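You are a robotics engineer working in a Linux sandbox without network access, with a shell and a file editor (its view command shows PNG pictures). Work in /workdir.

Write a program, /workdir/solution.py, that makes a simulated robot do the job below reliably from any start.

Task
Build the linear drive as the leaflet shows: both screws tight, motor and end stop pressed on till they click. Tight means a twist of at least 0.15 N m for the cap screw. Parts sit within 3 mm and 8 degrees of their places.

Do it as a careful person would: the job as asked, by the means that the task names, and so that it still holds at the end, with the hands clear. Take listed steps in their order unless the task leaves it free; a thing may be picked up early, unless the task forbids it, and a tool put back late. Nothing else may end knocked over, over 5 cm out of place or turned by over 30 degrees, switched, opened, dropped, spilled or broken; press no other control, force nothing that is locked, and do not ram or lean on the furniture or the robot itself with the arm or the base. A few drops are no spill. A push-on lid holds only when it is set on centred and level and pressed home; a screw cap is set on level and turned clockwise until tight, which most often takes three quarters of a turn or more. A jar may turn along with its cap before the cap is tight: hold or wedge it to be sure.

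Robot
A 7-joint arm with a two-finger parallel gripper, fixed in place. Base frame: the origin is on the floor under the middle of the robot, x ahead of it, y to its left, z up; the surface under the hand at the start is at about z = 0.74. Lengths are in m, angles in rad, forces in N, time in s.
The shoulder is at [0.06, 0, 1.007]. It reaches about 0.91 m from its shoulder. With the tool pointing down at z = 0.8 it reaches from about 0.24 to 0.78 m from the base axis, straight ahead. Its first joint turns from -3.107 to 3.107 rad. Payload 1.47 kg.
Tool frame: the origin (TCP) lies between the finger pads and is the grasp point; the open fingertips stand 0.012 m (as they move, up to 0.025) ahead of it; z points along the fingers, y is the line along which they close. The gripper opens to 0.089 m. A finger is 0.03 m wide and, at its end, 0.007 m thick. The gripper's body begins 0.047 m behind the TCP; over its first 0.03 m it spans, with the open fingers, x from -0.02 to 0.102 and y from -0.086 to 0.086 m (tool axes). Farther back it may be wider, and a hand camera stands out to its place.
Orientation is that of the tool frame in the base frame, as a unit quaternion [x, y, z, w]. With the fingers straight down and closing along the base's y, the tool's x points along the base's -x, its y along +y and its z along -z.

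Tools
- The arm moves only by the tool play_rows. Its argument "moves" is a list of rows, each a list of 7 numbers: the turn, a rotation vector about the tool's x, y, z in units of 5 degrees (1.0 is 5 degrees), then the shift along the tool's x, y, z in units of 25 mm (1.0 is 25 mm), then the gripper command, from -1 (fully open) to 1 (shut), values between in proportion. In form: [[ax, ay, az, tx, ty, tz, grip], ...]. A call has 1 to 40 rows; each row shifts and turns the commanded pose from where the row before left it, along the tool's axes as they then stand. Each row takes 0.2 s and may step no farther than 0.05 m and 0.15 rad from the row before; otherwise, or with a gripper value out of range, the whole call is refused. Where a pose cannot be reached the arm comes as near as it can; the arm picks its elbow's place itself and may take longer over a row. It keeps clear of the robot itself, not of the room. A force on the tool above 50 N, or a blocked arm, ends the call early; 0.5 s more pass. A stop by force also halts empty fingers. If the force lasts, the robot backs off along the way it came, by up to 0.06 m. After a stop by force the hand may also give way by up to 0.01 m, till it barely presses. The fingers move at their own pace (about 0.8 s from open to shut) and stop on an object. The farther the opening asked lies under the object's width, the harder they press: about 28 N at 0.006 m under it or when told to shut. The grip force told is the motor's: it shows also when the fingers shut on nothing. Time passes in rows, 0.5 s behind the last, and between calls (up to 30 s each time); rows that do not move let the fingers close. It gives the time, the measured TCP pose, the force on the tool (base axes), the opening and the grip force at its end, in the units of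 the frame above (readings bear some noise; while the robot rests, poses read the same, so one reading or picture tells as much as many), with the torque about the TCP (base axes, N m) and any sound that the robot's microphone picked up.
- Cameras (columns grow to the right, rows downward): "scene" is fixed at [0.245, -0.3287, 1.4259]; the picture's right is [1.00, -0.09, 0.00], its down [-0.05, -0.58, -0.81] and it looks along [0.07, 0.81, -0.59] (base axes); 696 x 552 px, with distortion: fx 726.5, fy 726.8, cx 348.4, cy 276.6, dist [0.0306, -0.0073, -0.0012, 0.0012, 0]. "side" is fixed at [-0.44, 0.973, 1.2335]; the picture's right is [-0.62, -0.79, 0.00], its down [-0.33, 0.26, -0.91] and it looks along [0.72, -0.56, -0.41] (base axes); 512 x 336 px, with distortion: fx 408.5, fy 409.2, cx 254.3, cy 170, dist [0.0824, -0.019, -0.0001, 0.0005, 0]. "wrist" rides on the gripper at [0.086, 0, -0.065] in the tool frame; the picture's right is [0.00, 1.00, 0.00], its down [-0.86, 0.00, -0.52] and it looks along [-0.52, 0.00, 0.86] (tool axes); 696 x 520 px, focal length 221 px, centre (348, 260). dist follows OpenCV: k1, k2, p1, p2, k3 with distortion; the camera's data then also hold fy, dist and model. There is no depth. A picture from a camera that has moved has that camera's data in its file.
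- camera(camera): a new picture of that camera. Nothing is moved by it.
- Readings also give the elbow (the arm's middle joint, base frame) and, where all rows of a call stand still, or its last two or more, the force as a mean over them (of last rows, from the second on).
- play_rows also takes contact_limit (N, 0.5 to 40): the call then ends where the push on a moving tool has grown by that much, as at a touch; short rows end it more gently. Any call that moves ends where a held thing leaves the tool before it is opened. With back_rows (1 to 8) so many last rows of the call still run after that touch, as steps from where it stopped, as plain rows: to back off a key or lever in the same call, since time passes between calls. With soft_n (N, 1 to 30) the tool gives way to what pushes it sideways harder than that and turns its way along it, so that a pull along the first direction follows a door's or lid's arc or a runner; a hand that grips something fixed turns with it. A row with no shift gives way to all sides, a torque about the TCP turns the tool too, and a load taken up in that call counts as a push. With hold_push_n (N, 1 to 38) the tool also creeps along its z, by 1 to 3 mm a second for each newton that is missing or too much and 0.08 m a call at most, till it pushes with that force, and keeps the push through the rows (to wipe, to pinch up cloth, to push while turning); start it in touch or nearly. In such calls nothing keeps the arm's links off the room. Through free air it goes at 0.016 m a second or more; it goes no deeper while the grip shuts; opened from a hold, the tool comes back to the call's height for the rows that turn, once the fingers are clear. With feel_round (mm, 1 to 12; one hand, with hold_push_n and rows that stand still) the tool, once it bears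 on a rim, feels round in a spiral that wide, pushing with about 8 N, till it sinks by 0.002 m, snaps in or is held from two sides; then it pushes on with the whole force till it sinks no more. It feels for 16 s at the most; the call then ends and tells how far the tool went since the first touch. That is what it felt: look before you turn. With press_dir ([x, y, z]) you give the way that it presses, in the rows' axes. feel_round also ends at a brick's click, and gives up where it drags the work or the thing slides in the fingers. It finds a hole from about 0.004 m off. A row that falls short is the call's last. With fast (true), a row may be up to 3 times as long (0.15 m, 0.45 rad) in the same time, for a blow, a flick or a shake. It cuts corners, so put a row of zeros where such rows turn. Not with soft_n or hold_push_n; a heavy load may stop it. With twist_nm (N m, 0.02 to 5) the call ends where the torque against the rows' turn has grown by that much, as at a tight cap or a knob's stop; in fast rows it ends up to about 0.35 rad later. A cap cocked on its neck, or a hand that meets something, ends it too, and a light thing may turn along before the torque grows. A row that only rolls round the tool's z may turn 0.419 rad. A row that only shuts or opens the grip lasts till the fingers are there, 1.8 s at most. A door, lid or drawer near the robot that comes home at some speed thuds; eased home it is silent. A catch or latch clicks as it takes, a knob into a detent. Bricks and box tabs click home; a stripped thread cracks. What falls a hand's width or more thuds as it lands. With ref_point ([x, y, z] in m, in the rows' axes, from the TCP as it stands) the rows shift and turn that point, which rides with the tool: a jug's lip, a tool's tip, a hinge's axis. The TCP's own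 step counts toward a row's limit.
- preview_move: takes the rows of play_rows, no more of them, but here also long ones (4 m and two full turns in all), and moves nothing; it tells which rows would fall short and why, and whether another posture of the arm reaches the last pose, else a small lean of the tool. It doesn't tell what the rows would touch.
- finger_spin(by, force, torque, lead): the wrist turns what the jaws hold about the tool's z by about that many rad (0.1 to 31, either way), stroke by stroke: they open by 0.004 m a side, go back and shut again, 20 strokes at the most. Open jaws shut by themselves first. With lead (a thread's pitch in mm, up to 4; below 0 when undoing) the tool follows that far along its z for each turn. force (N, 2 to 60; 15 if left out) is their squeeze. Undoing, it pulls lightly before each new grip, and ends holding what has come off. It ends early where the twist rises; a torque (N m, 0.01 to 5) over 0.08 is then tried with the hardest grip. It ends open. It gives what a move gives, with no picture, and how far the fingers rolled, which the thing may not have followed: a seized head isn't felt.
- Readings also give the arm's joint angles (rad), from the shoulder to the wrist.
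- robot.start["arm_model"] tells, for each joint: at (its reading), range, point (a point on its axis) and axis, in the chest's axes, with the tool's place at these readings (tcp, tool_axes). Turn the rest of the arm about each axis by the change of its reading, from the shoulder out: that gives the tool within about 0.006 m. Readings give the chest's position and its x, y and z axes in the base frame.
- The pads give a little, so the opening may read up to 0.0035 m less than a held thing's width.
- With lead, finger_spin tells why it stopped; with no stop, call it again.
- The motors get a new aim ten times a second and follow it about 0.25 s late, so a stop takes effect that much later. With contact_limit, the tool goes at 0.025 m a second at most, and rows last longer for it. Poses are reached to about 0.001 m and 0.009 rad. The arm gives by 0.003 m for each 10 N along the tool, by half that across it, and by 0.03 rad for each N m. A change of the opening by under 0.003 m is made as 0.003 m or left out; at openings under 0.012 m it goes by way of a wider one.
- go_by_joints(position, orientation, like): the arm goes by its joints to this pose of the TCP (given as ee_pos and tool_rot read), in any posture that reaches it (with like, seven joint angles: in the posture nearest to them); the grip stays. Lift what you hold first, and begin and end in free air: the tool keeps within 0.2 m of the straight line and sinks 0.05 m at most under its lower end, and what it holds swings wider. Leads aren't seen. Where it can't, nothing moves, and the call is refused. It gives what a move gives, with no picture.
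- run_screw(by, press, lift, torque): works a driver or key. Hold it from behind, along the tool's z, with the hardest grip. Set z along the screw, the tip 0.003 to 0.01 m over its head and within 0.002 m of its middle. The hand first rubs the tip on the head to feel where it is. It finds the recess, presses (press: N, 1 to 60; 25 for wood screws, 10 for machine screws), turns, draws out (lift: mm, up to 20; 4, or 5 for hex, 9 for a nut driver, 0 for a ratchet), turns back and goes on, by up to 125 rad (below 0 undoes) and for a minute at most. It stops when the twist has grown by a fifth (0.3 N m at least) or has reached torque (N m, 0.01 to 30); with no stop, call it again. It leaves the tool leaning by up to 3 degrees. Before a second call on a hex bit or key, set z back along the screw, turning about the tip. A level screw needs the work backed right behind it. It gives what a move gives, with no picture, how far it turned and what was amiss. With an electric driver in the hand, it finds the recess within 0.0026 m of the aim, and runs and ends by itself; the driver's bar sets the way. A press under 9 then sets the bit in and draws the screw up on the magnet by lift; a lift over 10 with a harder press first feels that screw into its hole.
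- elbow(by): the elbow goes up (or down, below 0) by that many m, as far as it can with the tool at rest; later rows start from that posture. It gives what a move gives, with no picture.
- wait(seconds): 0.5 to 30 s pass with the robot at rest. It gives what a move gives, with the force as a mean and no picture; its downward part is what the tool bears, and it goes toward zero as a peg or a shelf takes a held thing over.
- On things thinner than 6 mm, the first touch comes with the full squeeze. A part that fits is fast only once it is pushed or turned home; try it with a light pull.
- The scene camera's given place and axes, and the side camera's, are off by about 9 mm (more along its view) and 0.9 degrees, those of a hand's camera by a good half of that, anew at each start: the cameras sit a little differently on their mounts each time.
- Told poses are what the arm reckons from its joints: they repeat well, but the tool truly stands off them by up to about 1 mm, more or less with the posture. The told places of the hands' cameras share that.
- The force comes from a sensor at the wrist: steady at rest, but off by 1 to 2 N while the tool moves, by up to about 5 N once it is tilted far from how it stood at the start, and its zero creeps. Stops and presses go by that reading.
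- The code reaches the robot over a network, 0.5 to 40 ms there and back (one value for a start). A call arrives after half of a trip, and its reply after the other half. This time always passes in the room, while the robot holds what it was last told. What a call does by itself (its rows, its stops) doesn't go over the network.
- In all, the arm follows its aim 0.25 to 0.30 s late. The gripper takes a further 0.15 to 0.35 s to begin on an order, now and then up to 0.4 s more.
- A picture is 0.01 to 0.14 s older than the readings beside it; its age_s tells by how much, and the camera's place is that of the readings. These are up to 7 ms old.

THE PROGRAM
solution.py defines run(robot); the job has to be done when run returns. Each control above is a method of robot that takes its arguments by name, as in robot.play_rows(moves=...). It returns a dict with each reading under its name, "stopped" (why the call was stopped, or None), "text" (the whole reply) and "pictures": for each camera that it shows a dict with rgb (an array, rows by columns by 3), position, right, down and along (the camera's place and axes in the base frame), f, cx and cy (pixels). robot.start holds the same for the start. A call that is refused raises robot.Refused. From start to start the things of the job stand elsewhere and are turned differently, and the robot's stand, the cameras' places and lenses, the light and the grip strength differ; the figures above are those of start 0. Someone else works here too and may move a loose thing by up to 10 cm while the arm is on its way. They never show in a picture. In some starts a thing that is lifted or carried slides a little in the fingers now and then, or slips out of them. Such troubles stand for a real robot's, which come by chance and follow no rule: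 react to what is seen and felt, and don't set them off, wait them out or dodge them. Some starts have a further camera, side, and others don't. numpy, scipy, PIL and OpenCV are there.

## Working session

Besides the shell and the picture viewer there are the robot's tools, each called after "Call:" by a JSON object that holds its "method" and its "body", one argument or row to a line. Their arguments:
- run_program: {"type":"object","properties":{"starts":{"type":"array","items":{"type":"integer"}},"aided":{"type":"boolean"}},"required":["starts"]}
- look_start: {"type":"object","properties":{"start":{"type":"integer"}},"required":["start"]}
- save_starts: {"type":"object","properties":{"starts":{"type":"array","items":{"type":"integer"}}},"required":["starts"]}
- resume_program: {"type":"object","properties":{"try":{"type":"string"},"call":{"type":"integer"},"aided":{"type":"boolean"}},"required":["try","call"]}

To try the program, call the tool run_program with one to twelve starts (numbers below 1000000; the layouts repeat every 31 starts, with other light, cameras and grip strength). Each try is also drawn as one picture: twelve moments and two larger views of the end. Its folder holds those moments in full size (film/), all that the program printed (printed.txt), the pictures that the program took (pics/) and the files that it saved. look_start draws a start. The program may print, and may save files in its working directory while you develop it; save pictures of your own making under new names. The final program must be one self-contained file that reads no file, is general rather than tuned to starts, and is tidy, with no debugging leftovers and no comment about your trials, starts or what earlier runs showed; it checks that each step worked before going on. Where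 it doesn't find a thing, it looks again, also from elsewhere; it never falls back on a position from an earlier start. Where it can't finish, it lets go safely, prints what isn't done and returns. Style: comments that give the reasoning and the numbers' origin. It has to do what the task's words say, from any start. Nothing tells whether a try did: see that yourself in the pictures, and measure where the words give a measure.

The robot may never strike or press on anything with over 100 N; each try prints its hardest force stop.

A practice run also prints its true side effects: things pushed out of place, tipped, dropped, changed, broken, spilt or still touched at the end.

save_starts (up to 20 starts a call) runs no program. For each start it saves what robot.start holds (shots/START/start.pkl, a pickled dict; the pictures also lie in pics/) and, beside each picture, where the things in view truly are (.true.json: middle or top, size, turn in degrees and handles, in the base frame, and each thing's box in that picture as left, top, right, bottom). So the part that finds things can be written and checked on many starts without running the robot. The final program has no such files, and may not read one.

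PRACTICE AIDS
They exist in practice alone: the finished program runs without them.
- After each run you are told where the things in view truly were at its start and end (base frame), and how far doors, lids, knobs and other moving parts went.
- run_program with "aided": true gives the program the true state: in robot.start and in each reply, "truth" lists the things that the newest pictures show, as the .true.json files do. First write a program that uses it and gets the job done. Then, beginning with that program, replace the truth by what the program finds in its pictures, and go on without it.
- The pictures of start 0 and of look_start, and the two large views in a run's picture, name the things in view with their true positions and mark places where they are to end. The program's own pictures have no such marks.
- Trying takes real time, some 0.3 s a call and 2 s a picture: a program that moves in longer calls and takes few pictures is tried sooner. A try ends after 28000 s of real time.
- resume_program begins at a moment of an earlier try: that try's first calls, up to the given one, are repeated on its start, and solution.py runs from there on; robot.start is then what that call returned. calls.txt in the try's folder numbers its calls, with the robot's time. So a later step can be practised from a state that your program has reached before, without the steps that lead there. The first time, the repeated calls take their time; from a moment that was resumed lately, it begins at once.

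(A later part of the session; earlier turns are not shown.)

```bash
cd /workdir && cat src/a_base.py src/b_arm.py
```

```text
import collections
import contextlib
import functools
import itertools

import cv2
import numpy as np
from scipy.optimize import least_squares
from scipy.spatial import ConvexHull
from scipy.spatial.transform import Rotation

MM = 1e-3
DEG = np.pi / 180
TABLE = 0.74                        # height of the bench top, from the task
UP = np.array([0.0, 0.0, 1.0])
inv, norm = np.linalg.inv, np.linalg.norm


class Trouble(Exception):
    """A step went wrong in a way that a fresh look and another try may mend."""


class Stuck(Exception):
    """The job can't be finished."""


# ---------------------------------------------------------------- poses (4 x 4 matrices, also in stacks)

def wrap(angle, period=2 * np.pi):
    return (angle + period / 2) % period - period / 2


def heading(angle):
    return np.stack([np.cos(angle), np.sin(angle), np.zeros_like(angle, dtype=float)], -1)


def pose(place=(0, 0, 0), turn=(0, 0, 0)):
    """The pose with this origin and this rotation vector."""
    place, turn = np.broadcast_arrays(np.asarray(place, float), np.asarray(turn, float))
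    out = np.zeros(place.shape[:-1] + (4, 4))
    out[..., :3, :3] = Rotation.from_rotvec(turn.reshape(-1, 3).copy()).as_matrix().reshape(out[..., :3, :3].shape)
    out[..., :3, 3] = place
    out[..., 3, 3] = 1
    return out


def upright(place, yaw=0.0):
    return pose(place, np.multiply.outer(yaw, UP))


def tool_pose(place, yaw, lean=0.0):
    """Fingers down with the camera side toward yaw; a lean over 0 lifts the camera side."""
    return upright(place, yaw) @ np.diag([1.0, -1, -1, 1]) @ pose(turn=np.multiply.outer(lean, [0, 1, 0]))


def shifted(frame, by):
    return pose(by) @ frame


def apply(frame, points):
    return np.asarray(points, float) @ np.swapaxes(frame[..., :3, :3], -1, -2) + (
        frame[..., None, :3, 3] if frame.ndim > 2 else frame[:3, 3])


def yaw_of(frame):
    return np.arctan2(frame[..., 1, 0], frame[..., 0, 0])


def tilt_of(frame):
    return np.arccos(np.clip(frame[..., 2, 2], -1, 1))


def turn_of(matrix):
    return Rotation.from_matrix(matrix[..., :3, :3]).as_rotvec()


def unit(vectors):
    return vectors / (norm(vectors, axis=-1, keepdims=True) + 1e-12)


# ---------------------------------------------------------------- the arm

OPEN = 0.0887                       # widest opening, as the gripper reads it


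def fingertip(opening):
    """How far the tips stand ahead of the TCP: the fingers swing on 55 mm links (12 mm open, 25 mm at most)."""
    return np.sqrt(0.055 ** 2 - (opening / 2 - 0.0089) ** 2) - 0.030


class Arm:
    """The arm's readings, its kinematics, and moves to poses in the base frame."""

    def __init__(self, robot):
        self.robot = robot
        model = robot.start["arm_model"]
        chest = np.array(robot.start["chest position"])
        self.zero, self.limits = np.array(model["at"]), np.array(model["range"])
        self.pivots = np.array(model["point"]) + chest
        self.axes = np.array(model["axis"]) / norm(model["axis"], axis=1)[:, None]
        self.home = pose(chest + model["tcp"], turn_of(np.array(model["tool_axes"]).T))
        self.opening = OPEN
        self.laden = 0.0                            # the width of what the fingers hold
        self.heard = ""
        self.note(robot.start)

    def note(self, reply):
        self.reply = reply
        self.pose = pose(reply["ee_pos"], Rotation.from_quat(reply["tool_rot"]).as_rotvec())
        self.joints = np.array(reply["joint angles"])
        self.force = np.array(reply.get("mean force", reply["ft_force"]))
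        self.width = reply["gripper_width"]
        self.heard += str(reply.get("heard") or "") + " "
        if self.laden and (self.width < self.laden - 4 * MM or "left the tool" in (reply["stopped"] or "")):
            self.laden = 0.0
            raise Trouble("a part has slipped out of the fingers")
        return reply["stopped"]

    def bearing(self, place):
        """The direction from the shoulder to a place."""
        away = place - self.pivots[0]
        return np.arctan2(away[..., 1], away[..., 0])

    def chain(self, joints):
        """Tool poses, joint places and joint axes for a stack of joint angles."""
        frame = np.tile(np.eye(4), (len(joints), 1, 1))
        pivots, axes = [], []
        for pivot, axis, angle in zip(self.pivots, self.axes, (joints - self.zero).T):
            pivots.append(frame[:, :3, :3] @ pivot + frame[:, :3, 3])
            axes.append(frame[:, :3, :3] @ axis)
            frame = frame @ pose(pivot, np.outer(angle, axis)) @ pose(-pivot)
        return frame @ self.home, np.stack(pivots, 1), np.stack(axes, 1)

    def solve(self, targets, seed=None):
        """Joint angles for a stack of tool poses, and what each posture costs (infinite: out of reach).

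        The spare joint keeps the elbow on top, and swings it only to keep the wrist's joints off their stops.
        """
        count = len(targets)
        if seed is None:                            # the wrist may be straight or rolled either way
            rolls = np.repeat([0.0, -1.5, 1.5], count)
            targets = np.tile(targets, (3, 1, 1))
            joints = np.tile([0, 0.3, 0, 1.7, 0, 0.8, 0], (3 * count, 1))
            joints[:, 0], joints[:, 4] = self.bearing(targets[:, :3, 3]), rolls
            joints[:, 6] = wrap(joints[:, 0] - yaw_of(targets) - rolls)
        else:
            joints = np.broadcast_to(seed, (count, 7)).copy()
        for _ in range(18):
            tool, pivots, axes = self.chain(joints)
            miss = np.c_[targets[:, :3, 3] - tool[:, :3, 3], turn_of(targets @ inv(tool)) * 0.3]
            jacobian = np.concatenate([np.cross(axes, tool[:, None, :3, 3] - pivots), axes * 0.3], 2)
            over = joints - np.clip(joints, self.limits[:, 0] + 0.5, self.limits[:, 1] - 0.5)
            pull = 9 * over + joints * [0, 0, 1, 0, 0.03, 0, 0]
            stiff = 9 * (over != 0) + np.array([0.3, 0.3, 1, 0.3, 0.3, 0.3, 0.3])
            gram = jacobian @ np.swapaxes(jacobian, 1, 2) + 1e-5 * stiff[..., None] * np.eye(7)
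            step = np.linalg.solve(gram, jacobian @ miss[..., None] - 1e-5 * pull[..., None])[..., 0]
            joints += step * np.minimum(1, 0.5 / abs(step).max(1, keepdims=True, initial=1e-9))
        # The arm is stretched straight at 0.4 rad of joint 4; nearer than 0.3 rad to that it follows badly.
        good = (norm(miss, axis=1) < MM) & (abs(over).max(1) < 0.35) & (joints[:, 3] > 0.7) & (abs(joints[:, 2]) < 1)
        good &= joints[:, 1] > -1.4                 # leaning back farther, it folds onto itself
        cost = np.where(good, (pull * joints).sum(1) / 3 + np.maximum(1.1 - joints[:, 3], 0), np.inf)
        best = np.argmin(cost.reshape(-1, count), 0) * count + np.arange(count)
        return joints[best], cost[best]

    def play(self, rows, **options):
        grip = float(np.clip(1 - 2 * self.opening / OPEN, -1, 1))
        return self.note(self.robot.play_rows(moves=[[*map(float, row), grip] for row in rows], **options))

    def line(self, target, step=0.03, **options):
        """Go straight to a pose in steps of that length and come to rest; tells why it stopped short, if it did."""
        change = inv(self.pose) @ target
        shift, turn = change[:3, 3], turn_of(change)
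        count = int(np.clip(np.ceil(max(norm(shift) / step, norm(turn) / 0.1)), 1, 39))
        rows = [np.r_[turn / count / (5 * DEG), pose(turn=-turn * i / count)[:3, :3] @ shift / count / 0.025]
                for i in range(count)]
        return self.play(rows + [np.zeros(6)], **options)

    def reach(self, target):
        """The same through free air, unless the tool is there already."""
        return self.line(target) if norm((target - self.pose)[:3, 3]) > 2 * MM else None

    def rise(self, by, step=0.03, **options):
        return self.line(shifted(self.pose, UP * by), step, **options)

    def bear_down(self, force, steps):
        """Push straight down with that force, however the tool leans, while it makes these steps in the base frame."""
        axes = self.pose[:3, :3]
        return self.play(np.c_[0 * steps, steps @ axes / 0.025], hold_push_n=force, press_dir=(-UP @ axes).tolist())

    def home_in(self, target, point=(0, 0, 0), **options):
        """Go to a pose, and mend what is left at that point of the tool's frame: aims come in steps of 0.7 mm."""
        for _ in range(4):
            miss = norm((apply(target, point) - apply(self.pose, point)) * [1, 1, 0.5])
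            if miss < 0.35 * MM and norm(turn_of(target @ inv(self.pose))) < 0.6 * DEG:
                break
            if stopped := self.line(target, **options):
                return stopped

    def jump(self, joints):
        """Go by the joints, which also puts the elbow where solve wants it."""
        target = self.chain(joints[None])[0][0]
        quaternion = Rotation.from_matrix(target[:3, :3]).as_quat()
        return self.note(self.robot.go_by_joints(position=target[:3, 3].tolist(), orientation=quaternion.tolist(),
                                                 like=joints.tolist()))

    def grip(self, opening):
        self.opening = min(max(opening, 0.0), OPEN)
        return self.play([np.zeros(6)] * 2)
```

```bash
cd /workdir && cat src/c_shapes.py
```

```text
# ---------------------------------------------------------------- shapes, in mm, measured on the parts

class Solid:
    """A prism between two heights; flat is the signed distance to its outline, blunt the radius of its rims.

    With no paint it is a hole.
    """

    def __init__(self, flat, low, high, paint, x=0, y=0, z=0, turn=(0, 0, 0), blunt=0):
        self.flat, self.low, self.high, self.paint, self.blunt = flat, low, high, paint, blunt
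        self.frame, self.ends = pose((x, y, z), turn), (low, high)
        rays, reach = heading(np.linspace(0, 2 * np.pi, 1441))[:, :2], np.zeros(1441)
        for step in 256 * 0.5 ** np.arange(17):
            reach += step * (flat(*(rays.T * (reach + step))) < 0)
        self.outline = rays * reach[:, None]
        self.arc = np.r_[0, np.cumsum(norm(np.diff(self.outline, axis=0), axis=1))]

    def distance(self, points):
        x, y, z = ((points - self.frame[:3, 3]) @ self.frame[:3, :3]).T
        side, end = self.flat(x, y) + self.blunt, np.maximum(self.ends[0] - z, z - self.ends[1]) + self.blunt
        return np.hypot(np.maximum(side, 0), np.maximum(end, 0)) + np.minimum(np.maximum(side, end), 0) - self.blunt

    def hull(self):
        corners = self.outline[np.argmax(self.outline @ heading(np.arange(16) * np.pi / 8)[:, :2].T, 0)]
        return apply(self.frame, np.c_[np.tile(corners, (2, 1)), np.repeat([self.low, self.high], 16)])

    def ring(self, height, gap):
        """Points round the outline at one height, about gap apart, and the outline's direction there."""
        count = max(int(self.arc[-1] / gap), 12)
        along = (np.arange(count) + 0.5) / count * self.arc[-1]
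        ahead, behind = (apply(self.frame, np.c_[np.interp(s, self.arc, self.outline[:, 0]),
                                                 np.interp(s, self.arc, self.outline[:, 1]), np.full(count, height)])
                         for s in (along + 0.05, along - 0.05))
        return (ahead + behind) / 2, unit(ahead - behind)


def rod(radius, *rest, **place):
    return Solid(lambda x, y: np.hypot(x, y) - radius, *rest, **place)


def slab(half_x, half_y, *rest, corner=0.0, **place):
    def flat(x, y):
        x, y = abs(x) - half_x + corner, abs(y) - half_y + corner
        return np.hypot(np.maximum(x, 0), np.maximum(y, 0)) + np.minimum(np.maximum(x, y), 0) - corner
    return Solid(flat, *rest, **place)


def half_rod(radius, *rest):
    return Solid(lambda x, y: np.maximum(np.hypot(x + 7, y) - radius, -x - 7), *rest, x=7)


def hexagon(half_width, *rest):
    return Solid(lambda x, y: np.hypot(x, y) * np.cos(wrap(np.arctan2(y, x), np.pi / 3)) - half_width, *rest)


def toothed(teeth, *rest):
    """A gear of module 2.5 with a tooth on its x axis: the tips stand a module above the pitch circle."""
    def flat(x, y):
        off = abs(wrap(np.arctan2(y, x) * teeth)) / np.pi
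        return np.hypot(x, y) - 1.25 * teeth - np.clip((0.4 - off) * 10, -3.1, 2.3)
    return Solid(flat, *rest)


class Shape:
    """Solids added and cut in their order. It looks the same when turned by period about its z (0: by any angle)."""

    def __init__(self, *solids, period=0.0):
        self.solids, self.period = solids, period
        self.hulls, self.paints = zip(*[(solid.hull() * MM, solid.paint) for solid in solids if solid.paint])
        self.low, self.high = np.vstack(self.hulls).min(0), np.vstack(self.hulls).max(0)
        self.middle, (_, self.width, self.size) = (self.low + self.high) / 2, np.sort(self.high - self.low)
        self.flip = pose(2 * self.middle[2] * UP, (np.pi, 0, 0))
        self.gap = np.sqrt(self.size / MM) / 3                  # some hundred edge points, whatever the size
        for hole in (solid for solid in solids if not solid.paint):     # its open ends go on, else they seem lidded
            beyond = [self.distance(hole.ring(z, 5)[0] * MM).min() for z in (hole.low - 0.5, hole.high + 0.5)]
            hole.ends = np.where(np.array(beyond) > 0, (-999, 999), (hole.low, hole.high))

    def distance(self, points):
        total = np.full(len(points), np.inf)
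        for solid in self.solids:
            here = solid.distance(points / MM) * MM
            total = np.minimum(total, here) if solid.paint else np.maximum(total, -here)
        return total

    def paint(self, points):
        """The paint at each point; none outside."""
        names = np.full(len(points), "", object)
        for solid in self.solids:
            names[solid.distance(points / MM) < 0] = solid.paint or ""
        return names

    def rims(self):
        """Points on the edges and the edges' directions: of four spots round such a point, one lies in the part,
        or two of different paint."""
        found = []
        for solid in self.solids:
            for height in (solid.low, solid.high):
                points, along = solid.ring(height, self.gap)
                axis = solid.frame[:3, 2]
                spots = np.sort([self.paint((points + i * axis + j * np.cross(along, axis)) * MM)
                                 for i in (-0.2, 0.2) for j in (-0.2, 0.2)], 0)
                keep = (spots[1] == "") & (spots[2] != spots[3])
                found.append((points[keep] * MM, along[keep]))
        return tuple(map(np.vstack, zip(*found)))

    def edges(self, eye):
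        """The rims, and the lines where a wall turns away from an eye at this place."""
        found = [self.rims]
        for solid in self.solids:
            axis = solid.frame[:3, 2]
            for height, end in ((solid.low, -axis), (solid.high, axis)) if solid.blunt else ():
                points, along = solid.ring(height, self.gap / 2)
                side, out = np.cross(along, axis), unit(np.cross(along, eye / MM - points))
                keep = (out @ end) * (out * side).sum(1) > 0    # a rounded rim shows only where it is the outline
                points += solid.blunt * (out * np.sign(out @ end)[:, None] - end - side)
                found.append((points[keep] * MM, along[keep]))
            if solid.paint and solid.high - solid.low > 3 * self.gap:
                foot, along = solid.ring(solid.low, 0.3)
                facing = (np.cross(along, axis) * (eye / MM - foot)).sum(1) > 0
                rise = np.arange(self.gap, solid.high - solid.low - self.gap / 2, self.gap)
                points = (foot[facing != np.roll(facing, 1), None] + rise[:, None] * axis).reshape(-1, 3) * MM
                points = points[abs(self.distance(points)) < 0.05 * MM]
                found.append((points, np.tile(axis, (len(points), 1))))
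        return tuple(map(np.vstack, zip(*found)))

    @functools.cache
    def skin(self, gap, out=0.0):
        """Points about gap apart on the surface, or that far out from it."""
        spans = [np.arange(a - out - gap / 3, b + out + gap, gap) for a, b in zip(self.low, self.high)]
        points = np.stack(np.meshgrid(*spans), -1).reshape(-1, 3)
        points = points[abs(self.distance(points) - out) < 0.6 * gap]
        for _ in range(3):
            here = self.distance(points)
            slope = np.stack([self.distance(points + 1e-5 * axis) - here for axis in np.eye(3)], 1)
            points = points - unit(slope) * (here - out)[:, None]
        return points[abs(self.distance(points) - out) < 0.1 * MM]


def bearing(radius, height, seal_out, seal_in, bore, seal):
    return Shape(rod(radius, 1, height - 1, "steel"), rod(radius - 1, 0, height, "steel"),
                 rod(seal_out, 0, height, seal), rod(seal_in, 0, height, "steel"), rod(bore, 0, height, None))


ALONG_X, ALONG_Y = (0, np.pi / 2, 0), (np.pi / 2, 0, 0)
SPINDLE_AXIS, PINION_AXIS = -20.0, 32.5             # on the housing's x; the gears' pitch radii add up to 52.5
SCREW_HOLES, DOWELS = [(57.3, 36.9), (-57.3, -36.9)], [(-57.3, 36.9), (57.3, -36.9)]
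NEST = slab(97.5, 61.5, 0, 5, "dark"), slab(77.6, 58, 5, 17.5, "dark"), slab(69, 49, 5, 17.5, None)
HOUSING = (slab(68, 48, 5, 46.5, "light", corner=8), rod(41.1, 16, 46.5, None, SPINDLE_AXIS),
           rod(28.05, 16, 46.5, None, 32.7), *[rod(4.1, 25, 46.5, None, *at) for at in SCREW_HOLES],
           rod(18, 11, 16, None, SPINDLE_AXIS), rod(9, 16, 22, "light", PINION_AXIS),
           rod(4, 22, 32, "steel", PINION_AXIS), *[rod(3, 46.5, 54.8, "steel", *at) for at in DOWELS])
SHAPES = {
    "nest": Shape(*NEST, period=np.pi),
    "housing": Shape(*HOUSING, period=2 * np.pi),
    "housing in its nest": Shape(*NEST, *HOUSING, period=2 * np.pi),
    "leaflet": Shape(slab(210, 1, 0, 306, "print", turn=(-np.pi / 6, 0, 0)), period=2 * np.pi),
    "robot": Shape(rod(85, 0, 350, "light")),
    "spindle stand": Shape(slab(62.8, 27.8, 0, 5, "dark", 35), rod(17, 5, 47, "dark"), rod(16.5, 5, 23, "dark", 70),
                           rod(11, 5, 47, None), rod(5, 5, 23, None, 70), period=2 * np.pi),
    "key stand": Shape(slab(55.8, 46.8, 0, 4, "blue", 0, -24.8), slab(17.4, 17.4, 4, 43.7, "blue", corner=4),
                       slab(53, 18, 4, 20, "blue", 0, -51, corner=4), rod(5, 4, 43.7, None),
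                       *[rod(4.5, 4, 20, None, x, -51) for x in (-17.5, 17.5)], period=2 * np.pi),
    "black bearing": bearing(17.5, 11, 14.65, 10.4, 7.5, "dark"),
    "orange bearing": bearing(21, 12, 18, 13.2, 10, "orange"),
    "gear": Shape(toothed(28, 0, 12, "light"), rod(16.9, 12, 23, "light"), period=np.pi / 14),
    "gear hub": Shape(rod(16.9, 0, 23, "light"), hexagon(8.8, 0, 23, None), period=np.pi / 3),
    "pinion": Shape(toothed(14, 0, 12, "brass"), rod(9.8, 12, 24, "brass"), rod(4.1, 0, 24, None), period=np.pi / 7),
    "spindle": Shape(rod(8, 0, 166.5, "steel"), rod(10, 33, 61, "steel"), rod(6, 166.5, 178.7, "steel"),
                     rod(4.7, 178.7, 180, "steel")),
    "cover": Shape(slab(68, 48, 0, 5, "blue", corner=8), rod(25.7, 5, 15.3, "blue", SPINDLE_AXIS),
                   rod(22.3, 5, 11.4, "blue", PINION_AXIS), rod(21.3, 9, 15.3, None, SPINDLE_AXIS),
                   rod(13, 0, 9, None, SPINDLE_AXIS), rod(19.2, 5, 11.4, None, PINION_AXIS),
                   rod(4.8, 0, 5, None, PINION_AXIS), *[rod(4.2, 0, 5, None, *at) for at in SCREW_HOLES],
                   *[rod(3.1, 0, 5, None, *at) for at in DOWELS], period=2 * np.pi),
    "screw": Shape(rod(4, 0, 13, "dark"), rod(6.5, 13, 21, "dark"), rod(3.3, 17, 21, None)),
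    "key": Shape(slab(11, 9, -38, 38, "orange", z=97, turn=ALONG_X, corner=7, blunt=7), rod(3.2, 0, 87, "dark"),
                 period=np.pi),
    "ring": Shape(rod(23, 1.3, 8.7, "red"), rod(21.7, 0, 10, "red"), rod(10.5, 0, 10, None)),
    "half nut": Shape(half_rod(14.9, 0, 24, "brass"), half_rod(13.3, 24, 26, "brass"), rod(8.8, 0, 26, None),
                      period=2 * np.pi),
    "carriage": Shape(rod(20, 0, 33.3, "green"), rod(15.4, 0, 26, None), rod(8.8, 26, 33.3, None),
                      *[rod(5, *span, "steel", z=17, turn=ALONG_Y) for span in ((-27.5, -20), (20, 27.5))],
                      period=np.pi),
    "motor": Shape(rod(18.6, 15.5, 71, "dark"), rod(16.6, 71, 73, "dark"), rod(4, 0, 15.5, "steel"),
                   rod(6, 73, 76, "steel")),
    "end stop": Shape(rod(13, 0, 15.5, "yellow"), rod(11.2, 15.5, 18, "yellow"), rod(4.8, 0, 13, None)),
}


@functools.cache
def hand_shape(opening):
    """The hand in the tool's frame at an opening in whole mm: body, camera, and each finger with its links."""
    half, tip = opening / 2, fingertip(opening * MM) / MM
    link = np.array([half + 12, tip - 42]), np.array([np.interp(opening, [0, 40, 89], [43, 58, 74]), -60])
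    solids = [slab(24.5, 51, -90, -47, "light", 3.5, corner=12), slab(37.5, 51, -160, -85, "light", corner=30),
              slab(12, 16, -125, -88, "dark", -45),
              slab(12, 13, -24, 0, "dark", 85.5, 0, -77.7, turn=(0, -0.55, 0)),
              slab(8, 10, -56, 0, "dark", 80, 0, -95, turn=(0, 0.94, 0))]
    for side in (-1, 1):
        (y, z), (dy, dz) = link[0], link[1] - link[0]
        solids += [slab(15.5, 3.5, tip - 9, tip, "dark", 0, side * (half + 3.5)),
                   slab(15.5, 6.5, tip - 42, tip - 9, "dark", 0, side * (half + 6.5)),
                   slab(9, 11, -4, np.hypot(dy, dz) + 8, "dark", 0, side * y, z,
                        turn=(-side * np.arctan2(dy, dz), 0, 0))]
    return Shape(*solids)


class Thing:
    def __init__(self, name, where, shape=None):
        self.name, self.pose, self.shape = name, where, shape or SHAPES[name]
        self.fixed = False                          # a fixture, or a part that is built in
        self.checked = False                        # it has been looked at from near by since it was last touched

    @property
    def middle(self):
        return apply(self.pose, self.shape.middle)

    @property
    def bottom(self):
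        return apply(self.pose, np.vstack(self.shape.hulls))[:, 2].min()

    @property
    def upright(self):
        return self.pose[2, 2] > 0.999


def distance(things, points, limit):
    """From each point to the nearest of the things, up to a limit; below 0 inside one."""
    total = np.full(len(points), limit)
    for thing in things:
        local = apply(inv(thing.pose), points)
        near = ((local > thing.shape.low - limit) & (local < thing.shape.high + limit)).all(1)
        if near.any():
            total[near] = np.minimum(total[near], thing.shape.distance(local[near]))
    return total
```

```bash
cd /workdir && cat src/e_bench.py
```

```text
# ---------------------------------------------------------------- ways to hold a part

YAWS = np.arange(0, 360, 15)
PAD = 15.5                          # half the width of a finger pad, mm
SLACK = 10 * MM                     # how much wider than a part the fingers stand while they come and go
# Tool poses in a part's frame that hold it across that width, and how much each is disliked.
Grips = collections.namedtuple("Grips", "width tools dislike")
# One of them with the fingers' opening, the number of the place to go to, and the joint angles at both ends.
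Way = collections.namedtuple("Way", "cost width opening tool place take put")


def grips(width, height, leans, yaws=YAWS, x=0.0, ahead=None, bite=4.0, dislike=0.0):
    """Grips on an upright part (mm, degrees), for all these yaws and leans; the first lean is the best liked.

    The pads' lowest corner stands height over the part's foot, and ahead mm from the upright line through x; unless
    told, so far that this line enters the pads bite mm higher up.
    """
    yaw, lean = grid(yaws, leans).T * DEG
    side = np.where(lean > 0, -1, 1)
    ahead = np.minimum(PAD, bite / np.tan(abs(lean) + 1e-6)) if ahead is None else ahead
    turned = tool_pose((0, 0, 0), yaw, lean)
    corner = turned[:, :3, 0] * PAD * side[:, None] + turned[:, :3, 2] * fingertip(width * MM) / MM
    tools = shifted(turned, ([x, 0, height] + (side * ahead)[:, None] * heading(yaw) - corner) * MM)
    return Grips(width * MM, tools, dislike + 0.6 * abs(lean - lean[0]))


class Pinch:
    """Where a part can be held, however it lies: across that width, on a line at x from height low to high (mm).

    The pads stay between the heights of window, which keeps them off wider parts of it. The line and the hand's
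    yaws are meant in the part's frame, or in a frame that is given in that.
    """

    def __init__(self, width, low, high, window=(-np.inf, np.inf), yaws=YAWS, x=0.0, frame=np.eye(4)):
        self.width, self.window = width * MM, np.array(window) * MM
        self.line = apply(frame, np.linspace((x, 0, low), (x, 0, high), int(high - low) + 1) * MM)
        self.turns = pose(turn=turn_of(frame)) @ tool_pose((0, 0, 0), *grid(yaws, np.arange(-180, 180, 7.5)).T * DEG)

    def grips(self, thing, goal):
        """For each turn of the hand that suits the thing now and at its goal: the grip with the longest contact,
        and for tight spots those at either edge of the pads."""
        now = thing.pose
        tip, half = fingertip(self.width), (self.width + SLACK) / 2 + 7 * MM
        corners = grid([-PAD * MM, PAD * MM], [-half, half], [tip - 0.03, tip])
        spots = grid(np.arange(-24, 25) * MM, [0], tip + np.arange(-24, 9) * MM)     # of the line's middle
        tools, dislikes = [], []
        for turned in self.turns:
            tilts = np.pi - tilt_of(np.array([now, goal]) @ turned)
            if tilts.max() > 62 * DEG or abs((now @ turned)[2, 1]) > 0.45:
                continue
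            tries = shifted(turned, self.line.mean(0) - spots @ turned[:3, :3].T)
            line, pads = apply(inv(tries), self.line), apply(tries, corners)
            contact = ((abs(line[..., 0]) < (PAD - 2) * MM) & (abs(line[..., 2] - tip + 0.017) < 0.016)).sum(1)
            free = (pads[..., 2].min(1) > self.window[0]) & (pads[..., 2].max(1) < self.window[1])
            for where in (now, goal):
                free &= apply(where, pads)[..., 2].min(1) > TABLE + MM
            worth = np.where(free & (contact >= 4), contact - 100 * norm(spots - [0, 0, tip - 0.012], axis=1), -np.inf)
            for pull in (0, -2, 2):
                best = np.argmax(worth + pull * spots[:, 0] / MM)
                if np.isfinite(worth[best]) and self.unhindered(thing, tries[best], goal):
                    tools.append(tries[best])
                    dislikes.append(0.3 * (tilts ** 2).sum() + abs((now @ turned)[2, 1]) + 4 / contact[best] + abs(pull))
        return Grips(self.width, np.reshape(tools, (-1, 4, 4)), np.array(dislikes))

    def unhindered(self, thing, tool, goal):
        """Whether the hand gets past the part itself as it comes down on it, closes, and leaves it at its goal."""
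        points = thing.shape.skin(thing.shape.width / 12)
        passing = [points - up * height for up in (thing.pose[2, :3], goal[2, :3]) for height in (0.01, 0.025, 0.045)]
        return all(distance([Thing("hand", tool, hand_shape(round(opening / MM)))], spots, MM).min() > 0
                   for opening, spots in ((self.width + 3 * MM, points), (self.width + SLACK, np.vstack(passing))))


def cages(thing):
    """Pinches across a thing's whole outline as it lies, from every side. Such a grip may turn it as it closes."""
    found = []
    for yaw in np.arctan2(thing.pose[1, 2], thing.pose[0, 2]) + np.arange(0, 180, 22.5) * DEG:
        frame = inv(thing.pose) @ upright(thing.middle, yaw)
        hull = apply(inv(frame), np.vstack(thing.shape.hulls)) / MM
        (_, left, low), (_, right, high) = hull.min(0), hull.max(0)
        if right - left < 78:
            found.append(Pinch(right - left, low, high, yaws=(0, 180), frame=frame @ pose((0, (left + right) / 2 * MM, 0))))
    return found


# ---------------------------------------------------------------- getting about, looking and gripping

@functools.cache
def hand_points(opening):
    """Points on the hand, and the berth each needs: none at the fingertips, 5 mm from the knuckles on."""
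    points = np.vstack([hand_shape(opening).skin(0.01), hand_shape(opening).rims[0]])
    return points, np.interp(points[:, 2] - fingertip(opening * MM), [-0.05, -0.012], [5 * MM, 0])


class Bench:
    """What stands where, and how the hand gets about among it."""

    def __init__(self, robot):
        self.robot, self.arm = robot, Arm(robot)
        self.told_mount = self.mount = inv(self.arm.pose) @ camera_pose(robot.start["pictures"]["wrist"])
        self.things = [Thing("robot", pose([*self.arm.pivots[0][:2], TABLE]))]
        self.things[0].fixed = True
        self.floor = 0.95                           # till the bench has been seen: over the spindle's top
        self.top = None                             # the bench top's outline
        self.held = self.hold = self.likeness = None        # the thing in the hand, its pose there, and its look
        self.opening = OPEN                         # how far the fingers open to let go of it
        self.strayed = []                           # things that are not where they were believed to be

    def others(self, *these):
        return [thing for thing in self.things if thing not in these]

    @staticmethod
    def expect(stopped):
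        if stopped:
            raise Trouble("the hand met something")

    # -- room for the hand

    def outline(self, opening=None):
        """Points on the hand and the berth each needs: empty at that opening, or as it is now, with what it holds."""
        points, berth = hand_points(round(min(opening or self.arm.width, OPEN) / MM))
        if self.held and not opening:
            load = apply(self.hold, self.held.shape.skin(self.held.shape.size / 12))
            points, berth = np.vstack([points, load]), np.r_[berth, np.zeros(len(load))]
        return points, berth

    def clearance(self, tools, joints, opening=None, skip=()):
        """For a stack of tool poses, the room at the fingertips and the room round all else; below 0 it collides."""
        points, berth = self.outline(opening)
        things, points = self.others(*skip), apply(tools, points)
        room = distance(things, points.reshape(-1, 3), 0.025).reshape(len(tools), -1) - berth
        height = points[..., 2] - self.floor - berth
        room = np.minimum(room, np.where((berth > 0) | (opening is None), height, np.where(height > 0, 1, -1)))
        # The wrist and forearm, as balls of 6 cm radius from the flange to the elbow.
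        pivots = self.arm.chain(joints)[1]
        balls = np.concatenate([apply(tools, [[0, 0, -0.2], [0, 0, -0.24]]),
                                np.linspace(pivots[:, 5], pivots[:, 3], 6, axis=1)], 1)
        links = np.minimum(distance([t for t in things if t.name != "robot"], balls.reshape(-1, 3), 0.1),
                           balls[..., 2].ravel() - TABLE + 0.01).reshape(len(tools), -1).min(1) - 0.06
        return room[:, berth == 0].min(1), np.minimum(room[:, berth > 0].min(1), links)

    def rate(self, tools, opening, rise, skip=()):
        """What it costs to come down to each of these poses from rise above, and the joint angles there."""
        flat = tools.reshape(-1, 4, 4)
        _, first, back = np.unique(flat.round(4) + 0.0, axis=0, return_index=True, return_inverse=True)
        joints, cost = self.arm.solve(flat[first])
        heights = np.linspace(0, rise, int(rise / 0.03) + 2)
        for height in heights:
            alive = np.flatnonzero(np.isfinite(cost))
            for some in np.array_split(alive, len(alive) // 40 + 1) if len(alive) else ():
                raised = shifted(flat[first[some]], UP * height)
                angles, strain = self.arm.solve(raised, joints[some])
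                room = np.array(self.clearance(raised, angles, opening, skip))
                crowding = (np.clip(1 - room / 0.012, 0, 1) ** 2).sum(0)
                sight = apply(raised, np.linspace(self.mount[:3, 3], (0.025, 0, 0), 12)).reshape(-1, 3)
                blind = (distance(self.others(*skip), sight, 0.01) < 6 * MM).reshape(len(some), -1).any(1)
                cost[some] += np.where(room.min(0) > 0, (strain + crowding + blind) / len(heights), np.inf)
        back = back.reshape(tools.shape[:-2])
        return cost[back], joints[back]

    def lowest(self, tools):
        """How high the lowest point of the hand and its load is."""
        return apply(tools, self.outline()[0])[..., 2].min(-1)

    def routes(self, target):
        """Ways to a pose as chains of poses, the best first: up, across to a spot by the target, up, and over it.

        A load is kept low for as much of the way as can be, so that it comes to no harm if it slips.
        """
        arm, found = self.arm, []
        now, then = self.lowest(arm.pose), self.lowest(target)
        inward = -heading(arm.bearing(target[:3, 3]))
        asides = [np.zeros(3), 0.05 * inward, 0.12 * inward]
        if self.held:
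            asides += [*0.08 * heading(YAWS[::2] * DEG), *0.14 * heading(YAWS[::2] * DEG)]
        for level in self.floor + np.array([0.025, 0.045, 0.07, 0.095, 0.125, 0.16, 0.21, 0.26]):
            for drawn in (0, 0.08):
                up = shifted(arm.pose, UP * max(level - now, 0) - drawn * heading(arm.bearing(arm.pose[:3, 3])))
                over = shifted(target, UP * max(level - then, 0))
                for aside in asides:
                    via = shifted(target if aside.any() else over, aside + UP * (level - then) * aside.any())
                    chain = np.array([arm.pose, up, via, shifted(over, aside), over, target])
                    heights = chain[:, 2, 3] + np.repeat([now - arm.pose[2, 3], then - target[2, 3]], [2, 4])
                    risk = (heights[1:] + heights[:-1]) / 2 - TABLE + 0.03 if self.held else 1
                    found.append(((norm(np.diff(chain[:, :3, 3], axis=0), axis=1) * risk).sum() * (1 + 5 * drawn), chain))
        return [chain for _, chain in sorted(found, key=lambda pair: pair[0])]

    def hops(self, chain, joints):
        """Joint angles that take the hand across from the second pose of a chain to its third, and the room left."""
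        arm = self.arm
        ends, cost = arm.solve(chain[1:], np.array([arm.joints] + [joints] * 4))
        if not np.isfinite(cost[1:]).all() or norm(arm.chain(ends[:1])[0][0] - chain[1]) > 2 * MM:
            return None, -1
        # The joints give the hand's turn on the way; its place follows an arc round the shoulder.
        count = int(abs((ends[1] - ends[0]) * [2, 1, 1, 1, 1, 1, 0.7]).max() / 0.8) + 1
        seeds = np.linspace(ends[0], ends[1], count + 1)
        tools, places = arm.chain(seeds)[0], chain[1:3, :3, 3]
        bearing, reach, low = np.linspace(*np.c_[np.unwrap(arm.bearing(places)), norm(
            (places - arm.pivots[0])[:, :2], axis=1), self.lowest(chain[1:3])], count + 1).T
        tools[:, :2, 3] = (arm.pivots[0] + reach[:, None] * heading(bearing))[:, :2]
        stops, cost = arm.solve(shifted(tools, np.outer(low - self.lowest(tools), UP)), seeds)
        stops = np.where(np.isfinite(cost)[:, None] & (abs(stops - seeds).max(1, keepdims=True) < 0.7), stops, seeds)
        stops[[0, -1]] = ends[:2]
        swing = np.linspace(stops[:-1], stops[1:], 9, axis=1).reshape(-1, 7)
        room = np.min(self.clearance(arm.chain(swing)[0], swing))
        # The straight legs may be as tight as the places where the way begins and ends.
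        for start, end, angles in ((chain[0], chain[1], ends[0]), (chain[5], chain[4], ends[4]),
                                   (chain[4], chain[3], ends[3]), (chain[3], chain[2], ends[2])):
            if room > 4 * MM and norm(end - start) > MM:
                leg = shifted(start, np.linspace(0, (end - start)[:3, 3], 10))
                tight = np.min(self.clearance(leg, np.tile(angles, (10, 1))), 0)
                room = room if tight.min() > min(tight[0], 6 * MM) - 2 * MM else min(room, tight.min())
        return stops[1:], room

    def travel(self, target, joints):
        """Go to a pose and a posture like these joint angles, on the first route that leaves 12 mm of room."""
        arm, best = self.arm, (4 * MM, None, None)
        for chain in self.routes(target):
            stops, room = self.hops(chain, joints)
            best = max(best, (room, chain, stops), key=lambda route: route[0])
            if room > 0.012:
                break
        _, chain, stops = best
        if chain is None:
            raise Trouble("there is no free way for the hand")
        self.expect(arm.reach(chain[1]))
        for angles in stops:
            try:
                self.expect(arm.jump(angles))
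            except self.robot.Refused:              # rows may still follow the same path
                for stop in arm.chain(np.linspace(arm.joints, angles, 5)[1:])[0]:
                    self.expect(arm.line(stop))
        arm.play([np.zeros(6)])
        for stop in chain[3:]:
            self.expect(arm.reach(stop))
        if norm(arm.pose - target) > 0.05 or norm((arm.pose - target)[:3, 3]) > 6 * MM:
            raise Trouble("the arm has fallen short")

    # -- looking

    def shoot(self, picture=None):
        picture = picture or self.robot.camera(camera="wrist")["pictures"]["wrist"]
        # The camera's axes are told with one more digit than the tool's turn.
        tool = self.arm.pose = pose(self.arm.pose[:3, 3], turn_of(camera_pose(picture) @ inv(self.told_mount)))
        shot = Shot(picture, tool, self.mount, [Thing("hand", tool, hand_shape(round(self.arm.width / MM)))])
        for thing in self.others(*self.strayed):    # bare bench where a thing stood: someone has moved it
            if not thing.fixed and norm(thing.middle - shot.camera[:3, 3]) < 0.4:
                spots = apply(thing.pose, thing.shape.skin(thing.shape.width / 8, -MM))
                if (shot.look_up(spots) == 0).mean() > 0.6:
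                    self.strayed.append(thing)
        return shot

    def lose(self, thing, why):
        if thing not in self.strayed:
            self.strayed.append(thing)
        raise Trouble(why)

    def views(self, point, reach, count, leans=(5, 30, -15), seen=(), skip=()):
        """Shots of a point from reach away, from directions that differ; the point lies clear of the fingers."""
        yaw, lean = grid(YAWS, leans).T * DEG
        tools = tool_pose((0, 0, 0), yaw, lean)
        tools = shifted(tools, point - apply(tools, apply(self.mount, [[0, -0.2 * reach, reach]]))[:, 0])
        eyes = (tools @ self.mount)[:, :3, 3]
        sight = np.linspace(point, eyes, 24, axis=1)[:, 4:].reshape(-1, 3)
        cost, joints = self.rate(tools, self.arm.width + 0.02, 0.02)
        cost += 2 * (distance(self.others(*skip), sight, 0.01) < 5 * MM).reshape(len(tools), -1).any(1)
        shots = []
        while len(shots) < count and np.isfinite(cost).any():
            alike = sum(np.exp(-(norm(eyes - s.camera[:3, 3], axis=1) / (0.7 * reach)) ** 2) for s in [*seen, *shots])
            best = np.argmin(cost + 0.08 * abs(joints - self.arm.joints).max(1) + 1.5 * alike)
            cost[best] = np.inf
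            with contextlib.suppress(Trouble):
                self.travel(tools[best], joints[best])
                shots.append(self.shoot())
        return shots

    # -- gripping

    def pick(self, thing, way):
        """Take a thing that way and lift it clear. It is measured anew on the way down."""
        arm, others = self.arm, self.others(thing)
        arm.grip(way.opening)
        self.travel(shifted(thing.pose @ way.tool, UP * 0.05), way.take)
        seen = Thing(thing.name, thing.pose)
        share = settle(seen, [self.shoot()], others, 5 * MM)
        if self.strayed:
            raise Trouble(f"the {self.strayed[0].name} has been moved")
        if share > 0.45:
            # A low camera tells distance and yaw badly: unless the thing has moved, they stay as seen from above.
            aside, change = arm.pose[:3, 1], seen.middle - thing.middle
            low = arm.pose[2, 0] < -0.4 and norm(change) < 4 * MM and norm(turn_of(seen.pose @ inv(thing.pose))) < 0.15
            thing.pose = shifted(thing.pose, aside * (change @ aside) * [1, 1, 0]) if low else seen.pose
        elif not thing.checked:
            self.lose(thing, f"the {thing.name} is not where it was")
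        target, thing.checked = thing.pose @ way.tool, False
        self.expect(arm.home_in(shifted(target, UP * 0.045)))
        arm.line(target, 5 * MM, contact_limit=4)
        if arm.pose[2, 3] - target[2, 3] > 2 * MM:
            arm.rise(0.05)
            self.lose(thing, f"the fingers met something on their way to the {thing.name}")
        arm.grip(0)
        if not -4.5 * MM < arm.width - way.width < 3 * MM:      # the pads give by up to 3.5 mm
            arm.grip(way.opening)
            arm.rise(0.05)
            self.lose(thing, f"the fingers did not close on the {thing.name}")
        # The fingers have drawn the thing to their middle; the picture tells what is left of that.
        self.things.remove(thing)
        shot, hold = self.shoot(), inv(arm.pose) @ thing.pose
        thing.pose = arm.pose @ shifted(hold, [0, -(hold @ way.tool)[1, 3], 0])
        across = pose(thing.middle, turn_of(arm.pose @ pose(turn=(0, 0, np.pi / 2))))
        fit(thing, [shot], others, free=(1, 0, 0, 0, 0, 0), pivot=across)
        self.held, self.hold, self.likeness = thing, inv(arm.pose) @ thing.pose, Likeness(shot, thing, others)
        self.opening, arm.laden = way.opening, arm.width
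        points = apply(thing.pose, thing.shape.skin(thing.shape.width / 8))
        lift = next((h for h in np.arange(0.02, 0.2, 0.01) if distance(others, points + UP * h, 0.01).min() > 6 * MM), 0)
        self.expect(arm.rise(lift, 0.01))

    def check_hold(self):
        """Take a shot, and follow the held thing if it has slid."""
        shot = self.shoot()
        self.hold = self.likeness.follow(self.hold, shot)
        return shot

    def let_go(self):
        thing, self.held, self.arm.laden = self.held, None, 0.0
        thing.pose = self.arm.pose @ self.hold
        self.things.append(thing)
        self.arm.grip(self.opening)
        return thing
```

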